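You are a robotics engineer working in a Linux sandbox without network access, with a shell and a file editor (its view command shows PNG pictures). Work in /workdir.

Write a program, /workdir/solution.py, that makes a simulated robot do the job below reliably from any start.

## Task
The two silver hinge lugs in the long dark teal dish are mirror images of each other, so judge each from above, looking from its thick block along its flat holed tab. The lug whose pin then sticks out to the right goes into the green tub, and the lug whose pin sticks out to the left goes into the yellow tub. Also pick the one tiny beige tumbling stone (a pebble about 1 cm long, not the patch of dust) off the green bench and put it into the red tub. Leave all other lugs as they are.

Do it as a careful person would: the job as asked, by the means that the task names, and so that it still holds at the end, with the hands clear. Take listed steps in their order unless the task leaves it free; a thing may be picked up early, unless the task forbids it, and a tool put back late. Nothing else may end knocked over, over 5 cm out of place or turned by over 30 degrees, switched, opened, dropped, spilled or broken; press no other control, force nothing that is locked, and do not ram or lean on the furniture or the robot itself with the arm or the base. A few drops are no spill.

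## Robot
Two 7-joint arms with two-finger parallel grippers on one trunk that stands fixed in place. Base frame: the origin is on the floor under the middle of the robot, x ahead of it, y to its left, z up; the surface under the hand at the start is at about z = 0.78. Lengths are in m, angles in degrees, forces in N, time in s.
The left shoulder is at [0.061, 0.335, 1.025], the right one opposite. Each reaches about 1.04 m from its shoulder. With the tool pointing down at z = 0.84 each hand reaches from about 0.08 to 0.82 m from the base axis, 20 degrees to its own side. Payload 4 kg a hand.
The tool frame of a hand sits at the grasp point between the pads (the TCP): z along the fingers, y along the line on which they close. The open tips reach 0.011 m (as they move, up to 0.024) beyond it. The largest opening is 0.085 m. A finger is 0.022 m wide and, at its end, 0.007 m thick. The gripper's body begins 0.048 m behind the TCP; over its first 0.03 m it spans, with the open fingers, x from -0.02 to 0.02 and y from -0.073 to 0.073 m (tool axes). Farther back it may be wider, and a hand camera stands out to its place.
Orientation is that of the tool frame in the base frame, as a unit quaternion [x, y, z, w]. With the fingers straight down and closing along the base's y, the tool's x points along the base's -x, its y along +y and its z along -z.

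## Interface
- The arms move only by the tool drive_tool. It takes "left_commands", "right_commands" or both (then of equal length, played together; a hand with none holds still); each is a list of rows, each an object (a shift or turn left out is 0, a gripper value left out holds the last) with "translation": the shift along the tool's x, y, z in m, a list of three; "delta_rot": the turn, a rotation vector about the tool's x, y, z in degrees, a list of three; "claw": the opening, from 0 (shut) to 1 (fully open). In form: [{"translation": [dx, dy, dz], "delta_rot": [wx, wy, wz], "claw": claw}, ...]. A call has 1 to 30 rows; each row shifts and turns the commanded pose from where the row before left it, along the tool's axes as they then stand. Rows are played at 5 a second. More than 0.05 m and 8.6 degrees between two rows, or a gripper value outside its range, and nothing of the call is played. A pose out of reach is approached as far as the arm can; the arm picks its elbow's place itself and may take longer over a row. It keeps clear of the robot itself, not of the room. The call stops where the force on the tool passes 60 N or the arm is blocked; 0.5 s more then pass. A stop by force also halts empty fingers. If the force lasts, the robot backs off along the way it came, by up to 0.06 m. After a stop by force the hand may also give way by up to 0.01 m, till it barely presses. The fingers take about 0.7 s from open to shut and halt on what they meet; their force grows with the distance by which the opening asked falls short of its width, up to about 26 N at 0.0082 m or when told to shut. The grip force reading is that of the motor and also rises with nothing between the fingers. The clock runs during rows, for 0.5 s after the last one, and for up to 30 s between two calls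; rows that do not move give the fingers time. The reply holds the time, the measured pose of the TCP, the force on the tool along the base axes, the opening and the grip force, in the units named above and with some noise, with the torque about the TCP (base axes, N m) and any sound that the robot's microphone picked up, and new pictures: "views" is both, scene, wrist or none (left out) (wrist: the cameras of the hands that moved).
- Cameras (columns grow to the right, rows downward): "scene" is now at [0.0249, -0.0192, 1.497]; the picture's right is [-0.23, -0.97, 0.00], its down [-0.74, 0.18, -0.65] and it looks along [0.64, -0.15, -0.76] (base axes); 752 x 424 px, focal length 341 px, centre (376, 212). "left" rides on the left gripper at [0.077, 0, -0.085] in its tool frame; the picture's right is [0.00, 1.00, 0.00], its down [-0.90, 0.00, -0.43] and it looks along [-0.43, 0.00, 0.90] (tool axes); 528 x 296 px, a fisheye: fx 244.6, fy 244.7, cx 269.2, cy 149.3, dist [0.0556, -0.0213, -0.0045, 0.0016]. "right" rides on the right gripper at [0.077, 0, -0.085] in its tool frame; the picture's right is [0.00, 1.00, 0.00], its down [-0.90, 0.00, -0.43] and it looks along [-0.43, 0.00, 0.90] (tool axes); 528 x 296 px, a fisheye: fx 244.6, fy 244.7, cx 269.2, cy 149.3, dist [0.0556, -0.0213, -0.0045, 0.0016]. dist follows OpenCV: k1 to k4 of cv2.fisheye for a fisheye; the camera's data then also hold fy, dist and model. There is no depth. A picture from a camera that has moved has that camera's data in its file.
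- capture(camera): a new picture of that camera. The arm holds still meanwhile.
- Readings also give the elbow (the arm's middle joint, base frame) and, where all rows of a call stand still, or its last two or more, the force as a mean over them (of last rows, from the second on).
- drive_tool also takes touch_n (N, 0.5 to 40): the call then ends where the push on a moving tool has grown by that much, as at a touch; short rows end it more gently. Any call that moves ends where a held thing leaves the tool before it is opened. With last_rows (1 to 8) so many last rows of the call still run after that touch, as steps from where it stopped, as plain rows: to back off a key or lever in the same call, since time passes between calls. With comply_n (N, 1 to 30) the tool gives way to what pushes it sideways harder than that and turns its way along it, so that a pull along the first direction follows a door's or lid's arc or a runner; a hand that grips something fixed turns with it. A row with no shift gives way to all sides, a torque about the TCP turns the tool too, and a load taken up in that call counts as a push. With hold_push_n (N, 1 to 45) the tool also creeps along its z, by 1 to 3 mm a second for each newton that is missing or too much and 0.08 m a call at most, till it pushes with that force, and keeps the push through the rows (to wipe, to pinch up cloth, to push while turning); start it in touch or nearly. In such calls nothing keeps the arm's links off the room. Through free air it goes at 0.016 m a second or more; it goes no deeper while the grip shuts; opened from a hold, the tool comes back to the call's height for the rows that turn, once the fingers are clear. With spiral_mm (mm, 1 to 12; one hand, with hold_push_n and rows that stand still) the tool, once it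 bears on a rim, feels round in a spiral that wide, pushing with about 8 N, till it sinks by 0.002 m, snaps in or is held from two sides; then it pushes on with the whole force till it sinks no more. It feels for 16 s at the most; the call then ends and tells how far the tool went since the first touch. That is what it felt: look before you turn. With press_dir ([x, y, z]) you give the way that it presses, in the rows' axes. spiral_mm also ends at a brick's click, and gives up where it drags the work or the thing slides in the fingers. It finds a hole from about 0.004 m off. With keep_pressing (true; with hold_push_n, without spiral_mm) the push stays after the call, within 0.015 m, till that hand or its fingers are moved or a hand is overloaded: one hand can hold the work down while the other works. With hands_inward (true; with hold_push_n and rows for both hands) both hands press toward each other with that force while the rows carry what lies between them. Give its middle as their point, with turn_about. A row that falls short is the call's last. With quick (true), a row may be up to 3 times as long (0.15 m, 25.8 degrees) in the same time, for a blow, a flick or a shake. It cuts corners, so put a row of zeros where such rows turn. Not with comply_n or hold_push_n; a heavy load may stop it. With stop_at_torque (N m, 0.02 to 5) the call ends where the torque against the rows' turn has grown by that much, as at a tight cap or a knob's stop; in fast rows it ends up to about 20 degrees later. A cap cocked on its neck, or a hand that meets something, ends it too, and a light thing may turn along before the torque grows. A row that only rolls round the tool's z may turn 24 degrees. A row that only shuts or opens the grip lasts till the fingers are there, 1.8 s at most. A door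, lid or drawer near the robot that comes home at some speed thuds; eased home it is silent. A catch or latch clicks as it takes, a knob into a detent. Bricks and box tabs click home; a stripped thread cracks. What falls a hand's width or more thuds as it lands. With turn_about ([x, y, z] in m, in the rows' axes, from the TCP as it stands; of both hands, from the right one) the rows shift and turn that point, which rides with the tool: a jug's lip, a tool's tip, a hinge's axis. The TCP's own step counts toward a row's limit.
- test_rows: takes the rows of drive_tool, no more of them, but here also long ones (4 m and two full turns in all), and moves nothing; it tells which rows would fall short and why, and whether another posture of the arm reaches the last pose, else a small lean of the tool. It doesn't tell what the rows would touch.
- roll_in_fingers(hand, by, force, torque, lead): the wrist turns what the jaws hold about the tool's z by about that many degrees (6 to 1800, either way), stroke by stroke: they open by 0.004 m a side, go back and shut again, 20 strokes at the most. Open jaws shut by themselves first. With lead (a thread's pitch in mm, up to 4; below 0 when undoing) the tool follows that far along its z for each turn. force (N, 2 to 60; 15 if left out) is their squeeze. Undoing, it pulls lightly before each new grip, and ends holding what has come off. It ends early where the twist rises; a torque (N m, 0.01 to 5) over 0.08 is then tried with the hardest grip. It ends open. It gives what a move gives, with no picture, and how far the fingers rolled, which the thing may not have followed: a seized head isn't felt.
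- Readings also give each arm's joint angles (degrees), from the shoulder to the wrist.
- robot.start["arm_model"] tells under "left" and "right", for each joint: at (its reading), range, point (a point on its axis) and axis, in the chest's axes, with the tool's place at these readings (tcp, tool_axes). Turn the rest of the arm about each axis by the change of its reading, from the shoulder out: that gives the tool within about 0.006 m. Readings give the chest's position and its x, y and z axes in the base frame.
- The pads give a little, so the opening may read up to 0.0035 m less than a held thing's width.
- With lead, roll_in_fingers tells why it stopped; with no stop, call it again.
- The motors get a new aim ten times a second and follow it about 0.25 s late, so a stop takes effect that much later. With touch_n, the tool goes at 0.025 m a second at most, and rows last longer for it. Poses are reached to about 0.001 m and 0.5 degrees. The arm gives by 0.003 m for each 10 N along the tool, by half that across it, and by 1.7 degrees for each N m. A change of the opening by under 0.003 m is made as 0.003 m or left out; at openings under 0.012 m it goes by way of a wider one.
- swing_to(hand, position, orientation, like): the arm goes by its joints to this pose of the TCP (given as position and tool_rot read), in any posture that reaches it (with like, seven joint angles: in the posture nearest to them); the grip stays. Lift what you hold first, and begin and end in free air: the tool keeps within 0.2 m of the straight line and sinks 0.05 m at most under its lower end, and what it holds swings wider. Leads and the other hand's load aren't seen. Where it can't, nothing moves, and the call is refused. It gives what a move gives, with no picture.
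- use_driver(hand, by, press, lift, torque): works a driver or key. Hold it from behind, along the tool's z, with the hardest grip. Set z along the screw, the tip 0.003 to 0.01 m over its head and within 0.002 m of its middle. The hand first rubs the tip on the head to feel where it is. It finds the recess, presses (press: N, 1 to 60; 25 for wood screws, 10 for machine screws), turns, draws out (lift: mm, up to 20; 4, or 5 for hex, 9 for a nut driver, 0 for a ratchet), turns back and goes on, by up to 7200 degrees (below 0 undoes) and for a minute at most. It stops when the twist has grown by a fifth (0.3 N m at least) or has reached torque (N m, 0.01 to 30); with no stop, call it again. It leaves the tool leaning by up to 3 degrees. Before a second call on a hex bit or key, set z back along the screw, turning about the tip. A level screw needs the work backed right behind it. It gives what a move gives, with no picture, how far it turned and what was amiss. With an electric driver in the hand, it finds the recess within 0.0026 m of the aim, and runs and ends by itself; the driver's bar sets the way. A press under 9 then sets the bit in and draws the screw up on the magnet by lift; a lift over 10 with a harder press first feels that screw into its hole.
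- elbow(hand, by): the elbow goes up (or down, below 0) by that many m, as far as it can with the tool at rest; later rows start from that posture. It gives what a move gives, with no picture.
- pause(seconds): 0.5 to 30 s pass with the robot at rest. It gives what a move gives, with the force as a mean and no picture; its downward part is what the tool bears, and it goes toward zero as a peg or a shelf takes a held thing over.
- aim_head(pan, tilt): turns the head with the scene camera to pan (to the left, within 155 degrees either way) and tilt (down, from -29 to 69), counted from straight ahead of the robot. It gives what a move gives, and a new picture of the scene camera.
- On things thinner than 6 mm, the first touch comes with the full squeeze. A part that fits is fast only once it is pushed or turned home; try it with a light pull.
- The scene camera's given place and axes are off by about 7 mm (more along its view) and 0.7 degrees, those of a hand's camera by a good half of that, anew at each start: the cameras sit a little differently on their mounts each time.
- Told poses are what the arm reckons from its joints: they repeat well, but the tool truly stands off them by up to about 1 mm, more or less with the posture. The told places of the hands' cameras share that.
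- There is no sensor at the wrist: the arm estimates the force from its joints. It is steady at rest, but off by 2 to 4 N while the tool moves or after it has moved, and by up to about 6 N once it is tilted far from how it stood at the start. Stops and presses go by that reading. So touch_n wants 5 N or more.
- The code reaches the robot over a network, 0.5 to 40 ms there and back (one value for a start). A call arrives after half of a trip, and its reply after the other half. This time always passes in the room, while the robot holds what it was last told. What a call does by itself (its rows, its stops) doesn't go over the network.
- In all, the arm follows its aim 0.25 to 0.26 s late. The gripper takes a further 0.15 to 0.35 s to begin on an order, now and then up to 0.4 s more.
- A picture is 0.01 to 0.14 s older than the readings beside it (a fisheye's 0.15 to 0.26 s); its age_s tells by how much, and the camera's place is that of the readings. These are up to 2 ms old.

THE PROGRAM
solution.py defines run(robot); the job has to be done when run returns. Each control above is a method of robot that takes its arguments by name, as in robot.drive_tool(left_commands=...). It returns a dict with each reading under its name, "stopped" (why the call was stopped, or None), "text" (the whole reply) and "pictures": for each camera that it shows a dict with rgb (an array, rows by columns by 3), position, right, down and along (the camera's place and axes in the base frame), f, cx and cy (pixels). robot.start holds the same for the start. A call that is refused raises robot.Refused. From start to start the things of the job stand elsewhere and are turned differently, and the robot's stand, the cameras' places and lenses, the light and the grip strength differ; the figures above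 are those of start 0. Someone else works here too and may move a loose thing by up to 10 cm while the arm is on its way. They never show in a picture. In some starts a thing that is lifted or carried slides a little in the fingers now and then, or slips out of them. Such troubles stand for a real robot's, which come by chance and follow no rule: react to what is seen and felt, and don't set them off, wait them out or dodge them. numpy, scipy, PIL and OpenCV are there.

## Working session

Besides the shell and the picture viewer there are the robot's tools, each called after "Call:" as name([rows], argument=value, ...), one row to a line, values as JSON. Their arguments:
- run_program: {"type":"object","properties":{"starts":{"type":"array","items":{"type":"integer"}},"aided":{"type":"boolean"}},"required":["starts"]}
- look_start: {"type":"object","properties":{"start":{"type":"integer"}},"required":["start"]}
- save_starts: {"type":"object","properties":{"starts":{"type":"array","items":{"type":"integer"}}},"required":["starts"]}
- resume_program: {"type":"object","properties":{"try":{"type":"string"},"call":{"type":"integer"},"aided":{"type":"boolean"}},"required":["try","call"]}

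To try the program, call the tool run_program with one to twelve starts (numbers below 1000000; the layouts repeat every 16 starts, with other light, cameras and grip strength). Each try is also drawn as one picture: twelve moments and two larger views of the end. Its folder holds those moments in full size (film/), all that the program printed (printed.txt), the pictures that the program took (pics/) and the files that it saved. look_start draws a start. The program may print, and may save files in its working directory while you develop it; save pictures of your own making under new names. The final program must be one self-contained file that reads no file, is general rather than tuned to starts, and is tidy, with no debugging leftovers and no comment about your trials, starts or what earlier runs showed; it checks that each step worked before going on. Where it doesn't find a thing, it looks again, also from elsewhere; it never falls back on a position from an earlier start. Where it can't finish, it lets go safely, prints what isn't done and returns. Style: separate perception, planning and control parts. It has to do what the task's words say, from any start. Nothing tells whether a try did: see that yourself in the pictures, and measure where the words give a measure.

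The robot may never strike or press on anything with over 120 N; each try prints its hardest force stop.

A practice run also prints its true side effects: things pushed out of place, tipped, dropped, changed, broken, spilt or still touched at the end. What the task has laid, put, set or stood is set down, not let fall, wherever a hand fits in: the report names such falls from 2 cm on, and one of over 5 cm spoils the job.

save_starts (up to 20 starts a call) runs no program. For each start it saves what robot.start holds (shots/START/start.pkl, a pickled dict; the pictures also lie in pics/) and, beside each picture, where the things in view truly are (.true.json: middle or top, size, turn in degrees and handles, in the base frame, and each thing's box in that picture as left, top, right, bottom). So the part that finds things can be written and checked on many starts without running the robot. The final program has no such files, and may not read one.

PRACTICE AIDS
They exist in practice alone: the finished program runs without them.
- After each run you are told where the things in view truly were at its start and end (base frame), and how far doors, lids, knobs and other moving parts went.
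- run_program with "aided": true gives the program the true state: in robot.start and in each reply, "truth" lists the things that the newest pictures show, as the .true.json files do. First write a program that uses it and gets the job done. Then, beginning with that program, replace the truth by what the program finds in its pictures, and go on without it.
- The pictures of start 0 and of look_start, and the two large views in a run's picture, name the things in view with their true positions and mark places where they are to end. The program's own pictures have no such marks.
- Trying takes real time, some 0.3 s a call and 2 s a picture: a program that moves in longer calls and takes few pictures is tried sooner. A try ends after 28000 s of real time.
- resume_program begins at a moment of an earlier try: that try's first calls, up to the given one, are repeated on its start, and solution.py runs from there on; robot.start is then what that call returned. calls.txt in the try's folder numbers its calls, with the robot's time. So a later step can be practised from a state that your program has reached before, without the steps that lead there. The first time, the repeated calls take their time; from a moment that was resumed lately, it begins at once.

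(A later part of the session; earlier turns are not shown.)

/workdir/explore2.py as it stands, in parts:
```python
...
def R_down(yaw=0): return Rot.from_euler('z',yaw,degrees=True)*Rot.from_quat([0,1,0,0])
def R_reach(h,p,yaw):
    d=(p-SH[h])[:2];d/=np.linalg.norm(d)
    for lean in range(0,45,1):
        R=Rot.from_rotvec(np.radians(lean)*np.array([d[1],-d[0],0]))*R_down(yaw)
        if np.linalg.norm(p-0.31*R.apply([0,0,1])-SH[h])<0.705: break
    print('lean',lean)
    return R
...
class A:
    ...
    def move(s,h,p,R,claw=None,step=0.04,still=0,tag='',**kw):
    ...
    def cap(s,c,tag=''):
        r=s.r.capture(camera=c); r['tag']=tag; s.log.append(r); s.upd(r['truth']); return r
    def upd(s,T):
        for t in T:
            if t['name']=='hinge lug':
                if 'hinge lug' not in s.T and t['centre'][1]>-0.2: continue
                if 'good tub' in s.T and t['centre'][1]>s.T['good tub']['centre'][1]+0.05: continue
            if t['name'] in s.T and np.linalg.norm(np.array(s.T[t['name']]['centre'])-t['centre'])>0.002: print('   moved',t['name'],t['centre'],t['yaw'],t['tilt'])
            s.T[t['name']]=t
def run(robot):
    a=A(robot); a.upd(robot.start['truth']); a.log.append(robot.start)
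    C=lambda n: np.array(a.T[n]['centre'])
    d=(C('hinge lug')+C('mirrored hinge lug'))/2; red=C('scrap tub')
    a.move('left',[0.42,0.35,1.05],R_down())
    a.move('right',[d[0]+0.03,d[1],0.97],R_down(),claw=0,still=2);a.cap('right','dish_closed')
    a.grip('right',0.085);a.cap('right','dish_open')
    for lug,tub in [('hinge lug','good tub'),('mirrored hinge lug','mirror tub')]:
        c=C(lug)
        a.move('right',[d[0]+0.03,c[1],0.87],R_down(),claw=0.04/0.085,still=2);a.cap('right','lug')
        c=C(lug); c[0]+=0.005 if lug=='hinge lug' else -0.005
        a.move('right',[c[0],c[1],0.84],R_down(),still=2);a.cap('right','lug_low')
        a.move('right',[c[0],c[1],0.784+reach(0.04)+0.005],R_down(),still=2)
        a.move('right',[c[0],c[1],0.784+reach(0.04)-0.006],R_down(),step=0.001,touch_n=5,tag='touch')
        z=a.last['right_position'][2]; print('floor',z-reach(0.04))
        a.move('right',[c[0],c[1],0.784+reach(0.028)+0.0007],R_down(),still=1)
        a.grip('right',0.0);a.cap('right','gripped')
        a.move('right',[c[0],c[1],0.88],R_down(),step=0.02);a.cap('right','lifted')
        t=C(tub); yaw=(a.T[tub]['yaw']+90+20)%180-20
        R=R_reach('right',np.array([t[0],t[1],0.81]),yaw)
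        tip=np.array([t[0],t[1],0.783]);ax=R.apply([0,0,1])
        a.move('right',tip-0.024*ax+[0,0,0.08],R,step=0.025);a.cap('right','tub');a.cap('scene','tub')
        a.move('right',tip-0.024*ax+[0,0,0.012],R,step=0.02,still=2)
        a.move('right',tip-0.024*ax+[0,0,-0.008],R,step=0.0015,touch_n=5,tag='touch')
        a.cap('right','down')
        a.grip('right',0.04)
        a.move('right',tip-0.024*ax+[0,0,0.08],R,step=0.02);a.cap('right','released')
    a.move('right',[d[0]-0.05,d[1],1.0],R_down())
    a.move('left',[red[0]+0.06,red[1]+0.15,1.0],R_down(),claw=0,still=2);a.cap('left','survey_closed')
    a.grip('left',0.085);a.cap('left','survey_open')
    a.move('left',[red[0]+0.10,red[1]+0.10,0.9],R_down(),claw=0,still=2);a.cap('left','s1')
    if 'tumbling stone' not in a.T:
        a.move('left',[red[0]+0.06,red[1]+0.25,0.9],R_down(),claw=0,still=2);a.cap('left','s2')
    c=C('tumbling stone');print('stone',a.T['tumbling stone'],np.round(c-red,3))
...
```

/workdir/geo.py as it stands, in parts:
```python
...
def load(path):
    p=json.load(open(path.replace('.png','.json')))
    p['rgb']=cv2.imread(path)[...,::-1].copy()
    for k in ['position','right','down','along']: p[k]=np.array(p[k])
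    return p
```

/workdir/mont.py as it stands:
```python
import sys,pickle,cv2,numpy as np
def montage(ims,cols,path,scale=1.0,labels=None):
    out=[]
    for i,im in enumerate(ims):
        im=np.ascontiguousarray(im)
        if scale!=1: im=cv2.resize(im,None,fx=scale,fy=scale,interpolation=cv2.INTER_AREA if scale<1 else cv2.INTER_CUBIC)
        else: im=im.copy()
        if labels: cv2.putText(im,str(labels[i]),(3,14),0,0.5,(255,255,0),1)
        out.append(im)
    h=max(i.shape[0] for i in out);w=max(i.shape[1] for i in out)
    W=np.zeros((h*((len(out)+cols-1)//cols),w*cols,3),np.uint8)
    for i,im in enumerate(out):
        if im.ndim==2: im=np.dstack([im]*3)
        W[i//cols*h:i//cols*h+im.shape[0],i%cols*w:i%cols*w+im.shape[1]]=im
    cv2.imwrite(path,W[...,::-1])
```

View /tmp/o.png

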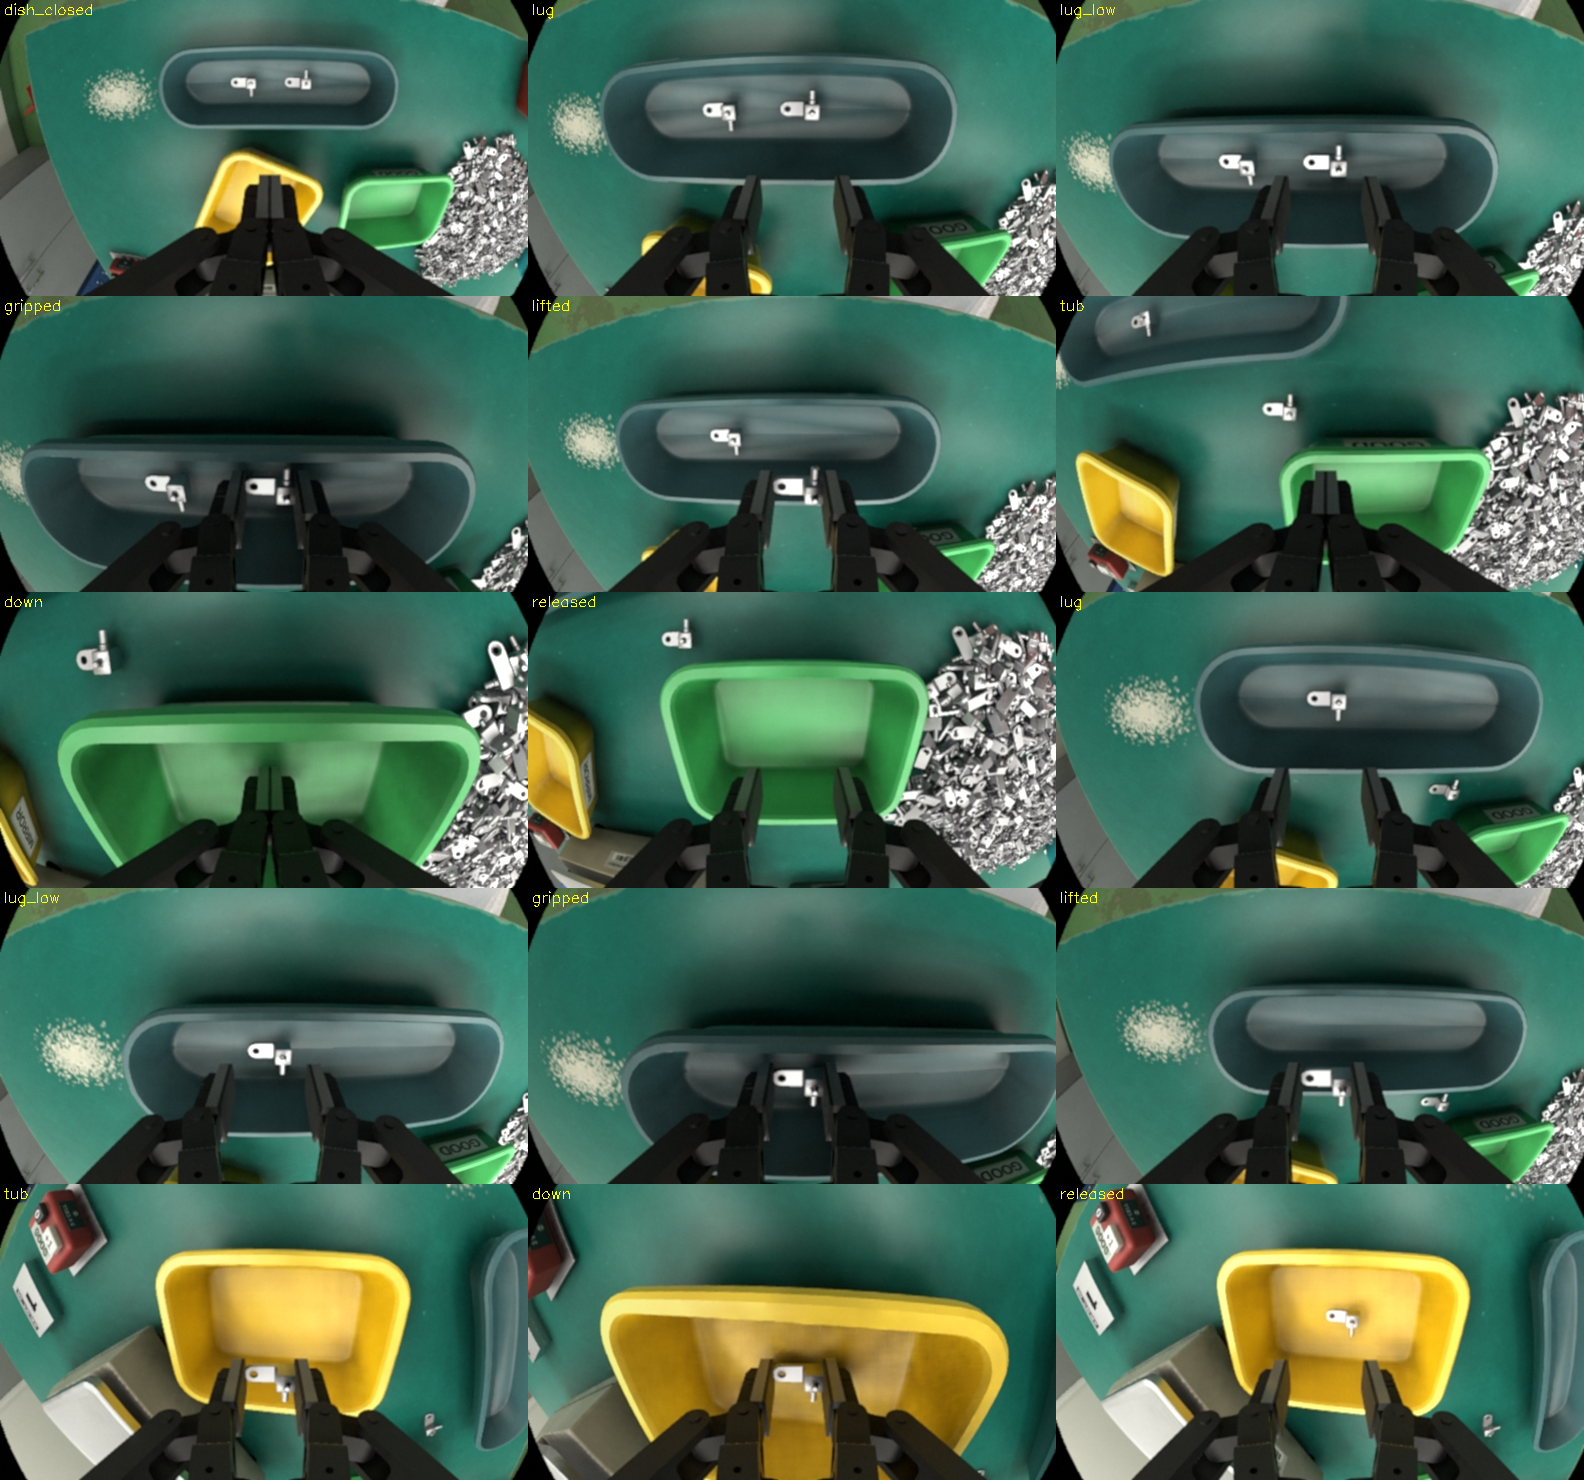

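View /tmp/s.png

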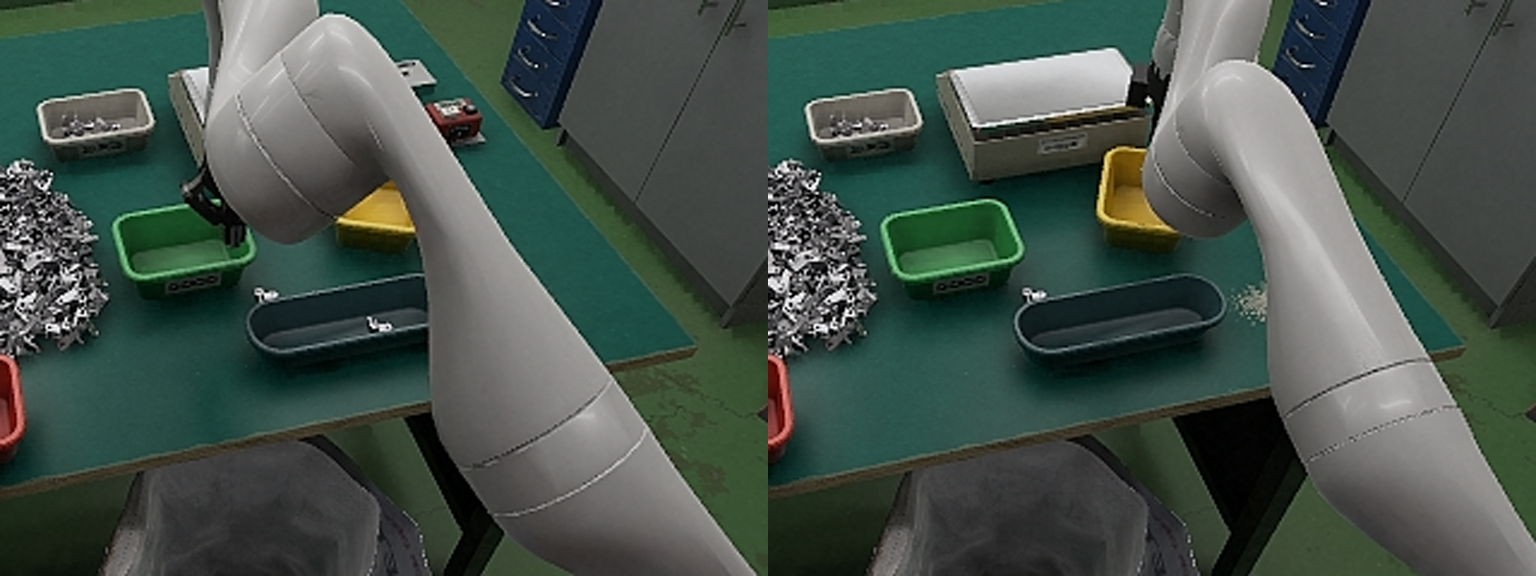

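```bash
cd /workdir; python3 - <<'E'
s=open('explore2.py').read()
s=s.replace("SH={","_f=open('out.txt','w')\nimport builtins\ndef print(*a): builtins.print(*a,file=_f,flush=True)\nSH={",1)
s=s.replace("np.array([t[0],t[1],0.81]),yaw)","np.array([t[0],t[1],0.89]),yaw)").replace("<0.705","<0.70")
s=s.replace(";a.cap('scene','tub')","").replace("        a.cap('right','down')\n","").replace(";a.cap('right','gripped')","")
s=s.replace("yaw=(a.T[tub]['yaw']+90+20)%180-20","yaw=(a.T[tub]['yaw']+90+90)%180-90; yaw=0 if a.last['right_joint angles'][6]>0 and yaw<-25 else yaw; yaw=0 if a.last['right_joint angles'][6]<0 and yaw<-25 else yaw")
s=s.replace("        a.move('right',tip-0.024*ax+[0,0,0.012]","        if abs(yaw-((a.T[tub]['yaw']+180)%180-90))>30: a.move('right',tip-0.024*ax+[0,0,0.08],R_reach('right',np.array([t[0],t[1],0.89]),60),step=0.025); a.move('right',tip-0.024*ax+[0,0,0.08],R:=R_reach('right',np.array([t[0],t[1],0.89]),(a.T[tub]['yaw']+90)%180),step=0.025)\n        a.move('right',tip-0.024*ax+[0,0,0.012]")
open('explore2.py','w').write(s)
E
cp explore2.py solution.py
```

```text
(no output)
```

Call:
run_program(starts=[1,2,3,4,6,11], aided=true)

```text
start 1: the program ran to its end; ended at 56 s after 48 calls; force stops 0; side effects: none; picture: runs/005_start1/film.png
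truly, at the start (base frame, m): hinge lug middle [0.605, -0.27, 0.792], turned -90.0 degrees; good tub middle [0.77, -0.13, 0.807], turned -90.0 degrees; mirrored hinge lug middle [0.615, -0.33, 0.792], turned -90.0 degrees; mirror tub middle [0.79, -0.352, 0.807], turned 80.0 degrees; scrap tub middle [0.575, 0.17, 0.807], turned -90.0 degrees; dark teal weighing dish middle [0.61, -0.29, 0.802], turned -90.0 degrees; hinge lug middle [0.675, 0.098, 0.798], turned -35.0 degrees; hinge lug middle [0.679, 0.08, 0.793], turned -19.0 degrees; hinge lug middle [0.676, 0.11, 0.788], turned -56.0 degrees; hinge lug middle [0.69, 0.037, 0.808], turned 80.0 degrees; hinge lug middle [0.689, 0.068, 0.8], turned 131.0 degrees; hinge lug middle [0.689, 0.133, 0.794], turned -132.0 degrees; hinge lug middle [0.701, 0.11, 0.796], turned 23.0 degrees; hinge lug middle [0.686, 0.068, 0.79], turned -140.0 degrees; hinge lug middle [0.707, 0.082, 0.808], turned 140.0 degrees; hinge lug middle [0.713, 0.109, 0.793], turned 137.0 degrees
truly, at the end (base frame, m): hinge lug middle [0.764, -0.129, 0.792], turned -90.0 degrees; good tub middle [0.77, -0.13, 0.807], turned -90.0 degrees; mirrored hinge lug middle [0.793, -0.352, 0.792], turned -99.0 degrees; mirror tub middle [0.79, -0.352, 0.807], turned 80.0 degrees; tumbling stone middle [0.662, 0.275, 0.783], turned -62.0 degrees; scrap tub middle [0.575, 0.17, 0.807], turned -90.0 degrees; hinge lug middle [0.753, 0.274, 0.805], turned 65.0 degrees; hinge lug middle [0.74, 0.297, 0.796], turned 146.0 degrees; hinge lug middle [0.731, 0.272, 0.794], turned -157.0 degrees; hinge lug middle [0.753, 0.232, 0.808], turned -12.0 degrees; hinge lug middle [0.73, 0.25, 0.791], turned -137.0 degrees; hinge lug middle [0.747, 0.325, 0.795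], turned -9.0 degrees; hinge lug middle [0.76, 0.251, 0.799], turned -83.0 degrees; hinge lug middle [0.765, 0.275, 0.808], turned -177.0 degrees; hinge lug middle [0.771, 0.244, 0.81], turned -123.0 degrees; hinge lug middle [0.75, 0.279, 0.782], turned 133.0 degrees
truly, parts that move: count key slides from 0 (shut) to 5 (open) mm: -0 at the start, -0 to -0 on the way, -0 at the end; reset key slides from 0 (shut) to 5 (open) mm: -0 at the start, -0 to -0 on the way, -0 at the end

start 2: the program crashed; ended at 42 s after 38 calls; force stops 0; side effects: lug mirror is still touched; picture: runs/005_start2/film.png
truly, at the start (base frame, m): hinge lug middle [0.605, -0.22, 0.792], turned -90.0 degrees; good tub middle [0.77, -0.08, 0.807], turned -90.0 degrees; mirrored hinge lug middle [0.615, -0.28, 0.792], turned -90.0 degrees; mirror tub middle [0.792, -0.316, 0.807], turned 24.0 degrees; scrap tub middle [0.575, 0.22, 0.807], turned -90.0 degrees; dark teal weighing dish middle [0.61, -0.24, 0.802], turned -90.0 degrees; hinge lug middle [0.69, 0.087, 0.808], turned 80.0 degrees; hinge lug middle [0.679, 0.13, 0.793], turned -19.0 degrees; hinge lug middle [0.675, 0.148, 0.798], turned -35.0 degrees; hinge lug middle [0.688, 0.061, 0.808], turned 158.0 degrees; hinge lug middle [0.689, 0.118, 0.8], turned 131.0 degrees; hinge lug middle [0.68, 0.077, 0.781], turned 114.0 degrees; hinge lug middle [0.694, 0.064, 0.802], turned 34.0 degrees; hinge lug middle [0.676, 0.16, 0.788], turned -56.0 degrees; hinge lug middle [0.686, 0.118, 0.79], turned -140.0 degrees; hinge lug middle [0.712, 0.095, 0.803], turned 97.0 degrees
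truly, at the end (base frame, m): hinge lug middle [0.765, -0.08, 0.792], turned -90.0 degrees; good tub middle [0.77, -0.08, 0.807], turned -90.0 degrees; mirrored hinge lug middle [0.793, -0.317, 0.87], turned -71.0 degrees; mirror tub middle [0.792, -0.316, 0.807], turned 24.0 degrees; scrap tub middle [0.575, 0.22, 0.807], turned -90.0 degrees; dark teal weighing dish middle [0.61, -0.24, 0.802], turned -90.0 degrees; bench counting scale middle [1.031, -0.27, 0.832], turned 90.0 degrees; count key middle [0.948, -0.516, 0.826], slid to -0.0 (shut 0.0, open 0.005); tub tally counter middle [0.96, -0.53, 0.801], turned -90.0 degrees; reset key middle [0.948, -0.548, 0.826], slid to -0.0 (shut 0.0, open 0.005); hinge lug middle [0.58, 0.438, 0.788], turned 67.0 degrees; hinge lug middle [0.603, 0.441, 0.799], turned -160.0 degrees; hinge lug middle [0.588, 0.433, 0.794], turned 135.0 degrees; hinge lug middle [0.584, 0.447, 0.792], turned -84.0 degrees; hinge lug middle [0.617, 0.457, 0.807], turned 88.0 degrees; hinge lug middle [0.615, 0.429, 0.79], turned -74.0 degrees
truly, parts that move: count key slides from 0 (shut) to 5 (open) mm: -0 at the start, -0 to -0 on the way, -0 at the end; reset key slides from 0 (shut) to 5 (open) mm: -0 at the start, -0 to -0 on the way, -0 at the end
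Traceback (most recent call last):
  File "solution.py", line 71, in run
    a.move('right',tip-0.024*ax+[0,0,-0.008],R,step=0.0015,touch_n=5,tag='touch')
    ~~~~~~^^^^^^^^^^^^^^^^^^^^^^^^^^^^^^^^^^^^^^^^^^^^^^^^^^^^^^^^^^^^^^^^^^^^^^^
  File "solution.py", line 30, in move
    s.last=s.r.drive_tool(**{h+'_commands':rows},**kw); s.show(h,tag,p)
           ~~~~~~~~~~~~~~^^^^^^^^^^^^^^^^^^^^^^^^^^^^^
Refused: the rows must be a list of 1 to 30 entries

start 3: the program crashed; ended at 41 s after 38 calls; force stops 0; side effects: lug mirror is still touched; picture: runs/005_start3/film.png
truly, at the start (base frame, m): hinge lug middle [0.605, -0.22, 0.792], turned -90.0 degrees; good tub middle [0.77, -0.08, 0.807], turned -90.0 degrees; mirrored hinge lug middle [0.615, -0.28, 0.792], turned -90.0 degrees; mirror tub middle [0.766, -0.304, 0.807], turned -127.0 degrees; scrap tub middle [0.575, 0.22, 0.807], turned -90.0 degrees; dark teal weighing dish middle [0.61, -0.24, 0.802], turned -90.0 degrees; hinge lug middle [0.675, 0.148, 0.798], turned -35.0 degrees; hinge lug middle [0.679, 0.13, 0.793], turned -19.0 degrees; hinge lug middle [0.69, 0.087, 0.808], turned 80.0 degrees; hinge lug middle [0.676, 0.16, 0.788], turned -56.0 degrees; hinge lug middle [0.689, 0.118, 0.8], turned 131.0 degrees; hinge lug middle [0.688, 0.061, 0.808], turned 158.0 degrees; hinge lug middle [0.686, 0.118, 0.79], turned -140.0 degrees; hinge lug middle [0.68, 0.076, 0.781], turned 114.0 degrees; hinge lug middle [0.707, 0.132, 0.808], turned 140.0 degrees; hinge lug middle [0.689, 0.183, 0.794], turned -132.0 degrees
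truly, at the end (base frame, m): hinge lug middle [0.767, -0.081, 0.792], turned -89.0 degrees; good tub middle [0.77, -0.08, 0.807], turned -90.0 degrees; mirrored hinge lug middle [0.768, -0.304, 0.87], turned -69.0 degrees; mirror tub middle [0.766, -0.304, 0.807], turned -127.0 degrees; scrap tub middle [0.575, 0.22, 0.807], turned -90.0 degrees; dark teal weighing dish middle [0.61, -0.24, 0.802], turned -90.0 degrees; bench counting scale middle [1.031, -0.27, 0.832], turned 90.0 degrees; count key middle [0.948, -0.516, 0.826], slid to -0.0 (shut 0.0, open 0.005); tub tally counter middle [0.96, -0.53, 0.801], turned -90.0 degrees; reset key middle [0.948, -0.548, 0.826], slid to -0.0 (shut 0.0, open 0.005); hinge lug middle [0.603, 0.441, 0.799], turned -160.0 degrees; hinge lug middle [0.58, 0.438, 0.788], turned 67.0 degrees; hinge lug middle [0.588, 0.433, 0.794], turned 135.0 degrees; hinge lug middle [0.584, 0.447, 0.792], turned -84.0 degrees; hinge lug middle [0.617, 0.457, 0.807], turned 88.0 degrees; hinge lug middle [0.615, 0.428, 0.79], turned -74.0 degrees
truly, parts that move: count key slides from 0 (shut) to 5 (open) mm: -0 at the start, -0 to -0 on the way, -0 at the end; reset key slides from 0 (shut) to 5 (open) mm: -0 at the start, -0 to -0 on the way, -0 at the end
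Traceback (most recent call last):
  File "solution.py", line 71, in run
    a.move('right',tip-0.024*ax+[0,0,-0.008],R,step=0.0015,touch_n=5,tag='touch')
    ~~~~~~^^^^^^^^^^^^^^^^^^^^^^^^^^^^^^^^^^^^^^^^^^^^^^^^^^^^^^^^^^^^^^^^^^^^^^^
  File "solution.py", line 30, in move
    s.last=s.r.drive_tool(**{h+'_commands':rows},**kw); s.show(h,tag,p)
           ~~~~~~~~~~~~~~^^^^^^^^^^^^^^^^^^^^^^^^^^^^^
Refused: the rows must be a list of 1 to 30 entries

start 4: the program crashed; ended at 40 s after 36 calls; force stops 0; side effects: lug mirror is still touched; picture: runs/005_start4/film.png
truly, at the start (base frame, m): hinge lug middle [0.555, -0.27, 0.792], turned -90.0 degrees; good tub middle [0.72, -0.13, 0.807], turned -90.0 degrees; mirrored hinge lug middle [0.565, -0.33, 0.792], turned -90.0 degrees; mirror tub middle [0.701, -0.301, 0.807], turned -3.0 degrees; scrap tub middle [0.525, 0.17, 0.807], turned -90.0 degrees; dark teal weighing dish middle [0.56, -0.29, 0.802], turned -90.0 degrees; hinge lug middle [0.638, 0.011, 0.808], turned 158.0 degrees; hinge lug middle [0.662, 0.013, 0.814], turned 107.0 degrees; hinge lug middle [0.644, 0.014, 0.802], turned 34.0 degrees; hinge lug middle [0.682, -0.013, 0.806], turned -125.0 degrees; hinge lug middle [0.682, -0.015, 0.796], turned 138.0 degrees; hinge lug middle [0.647, 0.003, 0.781], turned -154.0 degrees; hinge lug middle [0.64, 0.037, 0.808], turned 80.0 degrees; hinge lug middle [0.669, 0.001, 0.793], turned -81.0 degrees; hinge lug middle [0.63, 0.026, 0.781], turned 114.0 degrees; hinge lug middle [0.662, 0.045, 0.803], turned 97.0 degrees
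truly, at the end (base frame, m): hinge lug middle [0.716, -0.13, 0.792], turned -90.0 degrees; good tub middle [0.72, -0.13, 0.807], turned -90.0 degrees; mirrored hinge lug middle [0.637, -0.321, 0.859], turned -48.0 degrees; mirror tub middle [0.701, -0.301, 0.807], turned -3.0 degrees; scrap tub middle [0.525, 0.17, 0.807], turned -90.0 degrees; dark teal weighing dish middle [0.56, -0.29, 0.802], turned -90.0 degrees; hinge lug middle [0.553, 0.391, 0.799], turned -160.0 degrees; hinge lug middle [0.53, 0.388, 0.788], turned 67.0 degrees; hinge lug middle [0.538, 0.383, 0.794], turned 135.0 degrees; hinge lug middle [0.534, 0.397, 0.792], turned -84.0 degrees; hinge lug middle [0.567, 0.407, 0.807], turned 88.0 degrees; hinge lug middle [0.541, 0.421, 0.794], turned 119.0 degrees; hinge lug middle [0.577, 0.398, 0.793], turned 38.0 degrees; hinge lug middle [0.565, 0.378, 0.79], turned -74.0 degrees; hinge lug middle [0.524, 0.468, 0.788], turned -108.0 degrees; hinge lug middle [0.682, -0.015, 0.796], turned 138.0 degrees
Traceback (most recent call last):
  File "solution.py", line 71, in run
    a.move('right',tip-0.024*ax+[0,0,-0.008],R,step=0.0015,touch_n=5,tag='touch')
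    ~~~~~~^^^^^^^^^^^^^^^^^^^^^^^^^^^^^^^^^^^^^^^^^^^^^^^^^^^^^^^^^^^^^^^^^^^^^^^
  File "solution.py", line 30, in move
    s.last=s.r.drive_tool(**{h+'_commands':rows},**kw); s.show(h,tag,p)
           ~~~~~~~~~~~~~~^^^^^^^^^^^^^^^^^^^^^^^^^^^^^
Refused: the rows must be a list of 1 to 30 entries

start 6: the program crashed; ended at 39 s after 36 calls; force stops 0; side effects: lug mirror is still touched; picture: runs/005_start6/film.png
truly, at the start (base frame, m): hinge lug middle [0.605, -0.27, 0.792], turned -90.0 degrees; good tub middle [0.77, -0.13, 0.807], turned -90.0 degrees; mirrored hinge lug middle [0.615, -0.33, 0.792], turned -90.0 degrees; mirror tub middle [0.766, -0.336, 0.807], turned -66.0 degrees; scrap tub middle [0.575, 0.17, 0.807], turned -90.0 degrees; dark teal weighing dish middle [0.61, -0.29, 0.802], turned -90.0 degrees; hinge lug middle [0.688, 0.011, 0.808], turned 158.0 degrees; hinge lug middle [0.694, 0.014, 0.802], turned 34.0 degrees; hinge lug middle [0.712, 0.013, 0.814], turned 107.0 degrees; hinge lug middle [0.697, 0.003, 0.781], turned -154.0 degrees; hinge lug middle [0.732, -0.015, 0.796], turned 138.0 degrees; hinge lug middle [0.69, 0.037, 0.808], turned 80.0 degrees
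truly, at the end (base frame, m): hinge lug middle [0.766, -0.13, 0.792], turned -90.0 degrees; good tub middle [0.77, -0.13, 0.807], turned -90.0 degrees; mirrored hinge lug middle [0.762, -0.386, 0.866], turned -71.0 degrees; mirror tub middle [0.788, -0.397, 0.807], turned -67.0 degrees; scrap tub middle [0.575, 0.17, 0.807], turned -90.0 degrees; dark teal weighing dish middle [0.61, -0.29, 0.802], turned -90.0 degrees; count key middle [0.948, -0.566, 0.826], slid to -0.0 (shut 0.0, open 0.005); bench counting scale middle [1.031, -0.32, 0.832], turned 90.0 degrees; reset key middle [0.948, -0.598, 0.826], slid to -0.0 (shut 0.0, open 0.005); tub tally counter middle [0.96, -0.58, 0.801], turned -90.0 degrees; hinge lug middle [0.603, 0.391, 0.799], turned -160.0 degrees; hinge lug middle [0.58, 0.388, 0.788], turned 67.0 degrees; hinge lug middle [0.584, 0.397, 0.792], turned -84.0 degrees; hinge lug middle [0.588, 0.383, 0.794], turned 135.0 degrees; hinge lug middle [0.591, 0.421, 0.794], turned 119.0 degrees; hinge lug middle [0.617, 0.407, 0.807], turned 88.0 degrees
truly, parts that move: count key slides from 0 (shut) to 5 (open) mm: -0 at the start, -0 to -0 on the way, -0 at the end; reset key slides from 0 (shut) to 5 (open) mm: -0 at the start, -0 to -0 on the way, -0 at the end
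Traceback (most recent call last):
  File "solution.py", line 71, in run
    a.move('right',tip-0.024*ax+[0,0,-0.008],R,step=0.0015,touch_n=5,tag='touch')
    ~~~~~~^^^^^^^^^^^^^^^^^^^^^^^^^^^^^^^^^^^^^^^^^^^^^^^^^^^^^^^^^^^^^^^^^^^^^^^
  File "solution.py", line 30, in move
    s.last=s.r.drive_tool(**{h+'_commands':rows},**kw); s.show(h,tag,p)
           ~~~~~~~~~~~~~~^^^^^^^^^^^^^^^^^^^^^^^^^^^^^
Refused: the rows must be a list of 1 to 30 entries

start 11: the program crashed; ended at 38 s after 36 calls; force stops 0; side effects: lug mirror is still touched; picture: runs/005_start11/film.png
truly, at the start (base frame, m): hinge lug middle [0.605, -0.22, 0.792], turned -90.0 degrees; good tub middle [0.77, -0.08, 0.807], turned -90.0 degrees; mirrored hinge lug middle [0.615, -0.28, 0.792], turned -90.0 degrees; mirror tub middle [0.767, -0.328, 0.807], turned 142.0 degrees; scrap tub middle [0.575, 0.22, 0.807], turned -90.0 degrees; hinge lug middle [0.675, 0.148, 0.798], turned -35.0 degrees; hinge lug middle [0.679, 0.13, 0.793], turned -19.0 degrees; hinge lug middle [0.69, 0.087, 0.808], turned 80.0 degrees; hinge lug middle [0.689, 0.118, 0.8], turned 131.0 degrees; hinge lug middle [0.688, 0.061, 0.808], turned 158.0 degrees; hinge lug middle [0.686, 0.118, 0.79], turned -140.0 degrees; hinge lug middle [0.68, 0.076, 0.781], turned 114.0 degrees; hinge lug middle [0.689, 0.183, 0.794], turned -132.0 degrees; hinge lug middle [0.707, 0.132, 0.808], turned 140.0 degrees; hinge lug middle [0.694, 0.064, 0.802], turned 34.0 degrees; hinge lug middle [0.701, 0.16, 0.796], turned 23.0 degrees
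truly, at the end (base frame, m): hinge lug middle [0.766, -0.082, 0.792], turned -91.0 degrees; good tub middle [0.77, -0.08, 0.807], turned -90.0 degrees; mirrored hinge lug middle [0.709, -0.307, 0.866], turned -58.0 degrees; mirror tub middle [0.767, -0.328, 0.807], turned 142.0 degrees; scrap tub middle [0.575, 0.22, 0.807], turned -90.0 degrees; dark teal weighing dish middle [0.61, -0.24, 0.802], turned -90.0 degrees; hinge lug middle [0.603, 0.441, 0.799], turned -160.0 degrees; hinge lug middle [0.58, 0.438, 0.788], turned 67.0 degrees; bench counting scale middle [1.031, -0.27, 0.832], turned 90.0 degrees; count key middle [0.948, -0.516, 0.826], slid to -0.0 (shut 0.0, open 0.005); hinge lug middle [0.588, 0.433, 0.794], turned 135.0 degrees; hinge lug middle [0.584, 0.447, 0.792], turned -84.0 degrees; hinge lug middle [0.617, 0.457, 0.807], turned 88.0 degrees; hinge lug middle [0.615, 0.428, 0.79], turned -74.0 degrees; hinge lug middle [0.591, 0.471, 0.794], turned 119.0 degrees; hinge lug middle [0.627, 0.448, 0.793], turned 38.0 degrees
truly, parts that move: reset key slides from 0 (shut) to 5 (open) mm: -0 at the start, -0 to -0 on the way, -0 at the end; count key slides from 0 (shut) to 5 (open) mm: -0 at the start, -0 to -0 on the way, -0 at the end
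Traceback (most recent call last):
  File "solution.py", line 71, in run
    a.move('right',tip-0.024*ax+[0,0,-0.008],R,step=0.0015,touch_n=5,tag='touch')
    ~~~~~~^^^^^^^^^^^^^^^^^^^^^^^^^^^^^^^^^^^^^^^^^^^^^^^^^^^^^^^^^^^^^^^^^^^^^^^
  File "solution.py", line 30, in move
    s.last=s.r.drive_tool(**{h+'_commands':rows},**kw); s.show(h,tag,p)
           ~~~~~~~~~~~~~~^^^^^^^^^^^^^^^^^^^^^^^^^^^^^
Refused: the rows must be a list of 1 to 30 entries
```

```bash
cd /workdir; for s in 2 4 11; do echo == $s; tail -6 runs/005_start$s/out.txt | cut -c1-330; done; grep -h "moved mirror tub" runs/005*/out.txt; grep -B2 "moved mirror tub" runs/005_start6/out.txt
```

```text
== 2
   moved mirrored hinge lug [0.794, -0.315, 0.87] -90.0 10
lean 10
 r [ 0.7878 -0.3161  0.8866] [0.7871, -0.317, 0.8863] None 40.3 [2.0, 1.6, 0.9] 0.0276 37.5 None
lean 10
 r [ 0.7878 -0.3161  0.8866] [0.7866, -0.3182, 0.8864] None 41.0 [1.5, 0.5, 1.4] 0.0276 38.0 None
 r [ 0.7878 -0.3161  0.8186] [0.7864, -0.318, 0.8856] None 41.8 [1.3, 0.7, 0.3] 0.0276 37.9 None
== 4
 r [ 0.56 -0.33  0.88] [0.5594, -0.33, 0.8801] None 36.5 [1.4, 0.6, -0.7] 0.0273 31.9 None
   moved mirrored hinge lug [0.563, -0.33, 0.863] -90.0 1
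lean 0
 r [ 0.701 -0.301  0.887] [0.6278, -0.3171, 0.883] None 38.7 [0.3, 0.1, 0.2] 0.0101 32.0 None
   moved mirrored hinge lug [0.637, -0.321, 0.86] -49.0 1
 r [ 0.701 -0.301  0.819] [0.6276, -0.3168, 0.8819] None 39.5 [-0.2, 0.0, -0.4] 0.0101 32.2 None
== 11
 r [ 0.61 -0.28  0.88] [0.61, -0.2794, 0.8802] None 35.2 [-1.8, -1.2, -0.1] 0.0277 33.6 None
   moved mirrored hinge lug [0.614, -0.28, 0.864] -90.0 0
lean 6
 r [ 0.7645 -0.328   0.8869] [0.7024, -0.3089, 0.8834] None 37.4 [-0.7, -0.5, -0.9] 0.0277 33.9 None
   moved mirrored hinge lug [0.707, -0.307, 0.867] -59.0 3
 r [ 0.7645 -0.328   0.8189] [0.704, -0.3091, 0.8818] None 38.3 [-0.6, -0.3, -0.4] 0.0277 34.3 None
   moved mirror tub [0.788, -0.396, 0.808] -67.0 0
grip r  [0.6394, -0.2996, 0.9698] None 6.7 [0.2, 0.6, -0.1] 0.0848 0.0 None
 r [ 0.64 -0.27  0.87] [0.6401, -0.2701, 0.8699] None 8.2 [2.2, -1.4, -0.7] 0.0403 0.0 None
   moved mirror tub [0.788, -0.396, 0.808] -67.0 0
```

```bash
cd /workdir; python3 - <<'E'
s=open('explore2.py').read()
s=s[:s.index('def run(')]+'''
def run(robot):
    a=A(robot); a.upd(robot.start['truth']); a.log.append(robot.start)
    C=lambda n: np.array(a.T[n]['centre'])
    for rows in [[{'delta_rot':[0,0,-90]}],[{'delta_rot':[0,0,90]}],[{'translation':[-0.2,0,0.1]},{'translation':[-0.3,0,0.1]}]]:
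        r=robot.test_rows(right_commands=rows); print({k:v for k,v in r.items()})
    a.move('left',[0.42,0.35,1.05],R_down())
    r=robot.aim_head(pan=0,tilt=5); cam=r['pictures']['scene']; print(cam['position'])
    # side views by the left hand's camera
    a.move('right',[0.5,-0.1,1.0],R_down(),claw=0.02/0.085,still=2)
    r=robot.aim_head(pan=-10,tilt=40);a.cap('scene','g0')
    Rs=Rot.from_euler('y',-90,degrees=True)*R_down()
    a.move('right',[0.55,-0.1,1.2],Rot.from_euler('y',-55,degrees=True)*R_down(),step=0.02)
    a.move('right',[0.42,-0.05,1.25],Rot.from_euler('y',-55,degrees=True)*R_down(),step=0.02)
    r=robot.aim_head(pan=-5,tilt=35);a.cap('scene','g1');print(a.last['text'])
    a.move('right',[0.42,-0.05,1.25],Rot.from_euler('y',-55,degrees=True)*R_down(-90),step=0.02);a.cap('scene','g2');print(a.last['text'])
    a.move('right',[0.42,-0.05,1.25],Rot.from_euler('y',-55,degrees=True)*R_down(-180),step=0.02);a.cap('scene','g3');print(a.last['text'])
    a.log[-1]['pose']=a.last
    pickle.dump(a.log,open('log.pkl','wb'))
'''
s=s.replace("r['tag']=tag;","r['tag']=tag; r['pose']={k:v for k,v in s.last.items() if k!='pictures'};")
open('solution.py','w').write(s)
E
```

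```text
(no output)
```

Call:
run_program(starts=[5], aided=true)

```text
start 5: the program ran to its end; ended at 19 s after 16 calls; force stops 0; side effects: none; picture: runs/006_start5/film.png
truly, at the start (base frame, m): hinge lug middle [0.555, -0.22, 0.792], turned -90.0 degrees; good tub middle [0.72, -0.08, 0.807], turned -90.0 degrees; mirrored hinge lug middle [0.565, -0.28, 0.792], turned -90.0 degrees; mirror tub middle [0.724, -0.293, 0.807], turned 155.0 degrees; scrap tub middle [0.525, 0.22, 0.807], turned -90.0 degrees; dark teal weighing dish middle [0.56, -0.24, 0.802], turned -90.0 degrees; hinge lug middle [0.625, 0.148, 0.798], turned -35.0 degrees; hinge lug middle [0.629, 0.13, 0.793], turned -19.0 degrees; hinge lug middle [0.626, 0.16, 0.788], turned -56.0 degrees; hinge lug middle [0.64, 0.087, 0.808], turned 80.0 degrees; hinge lug middle [0.639, 0.118, 0.8], turned 131.0 degrees; hinge lug middle [0.639, 0.183, 0.794], turned -132.0 degrees; hinge lug middle [0.651, 0.16, 0.796], turned 23.0 degrees; hinge lug middle [0.657, 0.132, 0.808], turned 140.0 degrees; hinge lug middle [0.636, 0.118, 0.79], turned -140.0 degrees; hinge lug middle [0.663, 0.159, 0.793], turned 137.0 degrees
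truly, at the end (base frame, m): hinge lug middle [0.555, -0.22, 0.792], turned -90.0 degrees; good tub middle [0.72, -0.08, 0.807], turned -90.0 degrees; mirrored hinge lug middle [0.565, -0.28, 0.792], turned -90.0 degrees; mirror tub middle [0.724, -0.293, 0.807], turned 155.0 degrees; scrap tub middle [0.525, 0.22, 0.807], turned -90.0 degrees; hinge lug middle [0.553, 0.441, 0.799], turned -160.0 degrees; hinge lug middle [0.53, 0.438, 0.788], turned 67.0 degrees; hinge lug middle [0.538, 0.433, 0.794], turned 135.0 degrees; hinge lug middle [0.534, 0.447, 0.792], turned -84.0 degrees; hinge lug middle [0.567, 0.457, 0.807], turned 88.0 degrees; hinge lug middle [0.565, 0.429, 0.79], turned -74.0 degrees; hinge lug middle [0.577, 0.448, 0.793], turned 38.0 degrees; hinge lug middle [0.541, 0.472, 0.794], turned 119.0 degrees; hinge lug middle [0.556, 0.463, 0.788], turned 98.0 degrees; hinge lug middle [0.549, 0.498, 0.79], turned 70.0 degrees; hinge lug middle [0.524, 0.518, 0.788], turned -108.0 degrees
```

```bash
cd /workdir; grep -v -e "^left" -e chest -e torque -e force runs/006*/out.txt | cut -c1-700; python3 -c "
from mont import *
import glob
L=pickle.load(open(glob.glob('runs/006*/log.pkl')[0],'rb'))[1:]
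montage([r['pictures']['scene']['rgb'] for r in L],2,'/tmp/s.png')
"
```

```text
{'stopped': None, 'text': 'right hand would fall short: row 1 (row 1: joint 6, 7 at its end (1 is at the shoulder); short by 0.002 m and 14.0 degrees; another posture of the arm reaches the last pose)', 'right hand would fall short': 'row 1 (row 1: joint 6, 7 at its end (1 is at the shoulder); short by 0.002 m and 14.0 degrees; another posture of the arm reaches the last pose)', 'truth': [{'name': 'hinge lug', 'centre': [0.555, -0.22, 0.792], 'size': [0.028, 0.021, 0.016], 'yaw': -90.0, 'tilt': 0, 'foot_top_z': [0.784, 0.8]}, {'name': 'good tub', 'centre': [0.72, -0.08, 0.807], 'size': [0.164, 0.124, 0.055], 'yaw': -90.0, 'tilt': 0, 'foot_top_z': [0.78, 0.835]}, {'name': 'mirrored hinge lug'
{'stopped': None, 'text': 'every row is in reach', 'every row is in reach': '', 'truth': [{'name': 'hinge lug', 'centre': [0.555, -0.22, 0.792], 'size': [0.028, 0.021, 0.016], 'yaw': -90.0, 'tilt': 0, 'foot_top_z': [0.784, 0.8]}, {'name': 'good tub', 'centre': [0.72, -0.08, 0.807], 'size': [0.164, 0.124, 0.055], 'yaw': -90.0, 'tilt': 0, 'foot_top_z': [0.78, 0.835]}, {'name': 'mirrored hinge lug', 'centre': [0.565, -0.28, 0.792], 'size': [0.028, 0.021, 0.016], 'yaw': -90.0, 'tilt': 0, 'foot_top_z': [0.784, 0.8]}, {'name': 'mirror tub', 'centre': [0.724, -0.293, 0.807], 'size': [0.164, 0.124, 0.055], 'yaw': 155.0, 'tilt': 0, 'foot_top_z': [0.78, 0.835]}, {'name': 'scrap tub', 'centre': [0.525,
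{'stopped': None, 'text': 'right hand would fall short: row 2 (row 2: joint 4 at its end (1 is at the shoulder); short by 0.191 m and 0.0 degrees; no clear posture reaches the last pose from here)', 'right hand would fall short': 'row 2 (row 2: joint 4 at its end (1 is at the shoulder); short by 0.191 m and 0.0 degrees; no clear posture reaches the last pose from here)', 'truth': [{'name': 'hinge lug', 'centre': [0.555, -0.22, 0.792], 'size': [0.028, 0.021, 0.016], 'yaw': -90.0, 'tilt': 0, 'foot_top_z': [0.784, 0.8]}, {'name': 'good tub', 'centre': [0.72, -0.08, 0.807], 'size': [0.164, 0.124, 0.055], 'yaw': -90.0, 'tilt': 0, 'foot_top_z': [0.78, 0.835]}, {'name': 'mirrored hinge lug', 'centr
 l [0.42 0.35 1.05] [0.4198, 0.3506, 1.05] None 1.7 [-0.2, -1.3, 0.3] 0.0852 0.1 None
[ 4.4000e-02 -1.0000e-04  1.5709e+00]
 r [ 0.5 -0.1  1. ] [0.4999, -0.0994, 0.9998] None 5.1 [-0.1, 0.4, -1.1] 0.02 0.1 None
 r [ 0.55 -0.1   1.2 ] [0.5501, -0.1006, 1.2007] None 9.3 [-1.2, 1.5, -2.6] 0.02 0.1 None
 r [ 0.42 -0.05  1.25] [0.42, -0.0512, 1.2492] None 11.4 [0.1, 2.1, -1.8] 0.02 0.1 None
time_s: 11.4
right_position: [0.42, -0.0512, 1.2492]
right_tool_rot: [-0.002, 0.887, 0.0, 0.462]
right_gripper_width: 0.02
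right_joint angles: [9.0, -1.5, -57.1, 94.1, 52.2, 68.5, 101.6]
right_elbow: [0.0451, -0.3409, 1.4448]
right joints allow a turn about the tool's z of: [340.0, -70.0]
head pan, tilt: [-9.9, 40.1]
 r [ 0.42 -0.05  1.25] [0.4206, -0.0504, 1.25] None 15.6 [-2.0, 1.9, -1.7] 0.02 0.0 None
time_s: 15.6
right_position: [0.4206, -0.0504, 1.25]
right_tool_rot: [0.628, 0.626, 0.328, 0.326]
right_gripper_width: 0.02
right_joint angles: [8.6, -1.2, -57.7, 93.9, 52.6, 68.8, 11.1]
right_elbow: [0.0472, -0.3401, 1.4451]
right joints allow a turn about the tool's z of: [250.0, -160.0]
head pan, tilt: [-4.9, 34.9]
 r [ 0.42 -0.05  1.25] [0.421, -0.0496, 1.2495] None 18.6 [-1.4, 2.8, -0.6] 0.02 0.0 None
time_s: 18.6
right_position: [0.421, -0.0496, 1.2495]
right_tool_rot: [0.888, -0.001, 0.46, 0.001]
right_gripper_width: 0.02
right_joint angles: [8.9, -0.7, -58.0, 93.5, 52.8, 69.6, -78.8]
right_elbow: [0.051, -0.34, 1.4451]
right joints allow a turn about the tool's z of: [160.0, -250.0]
head pan, tilt: [-4.9, 34.9]
```

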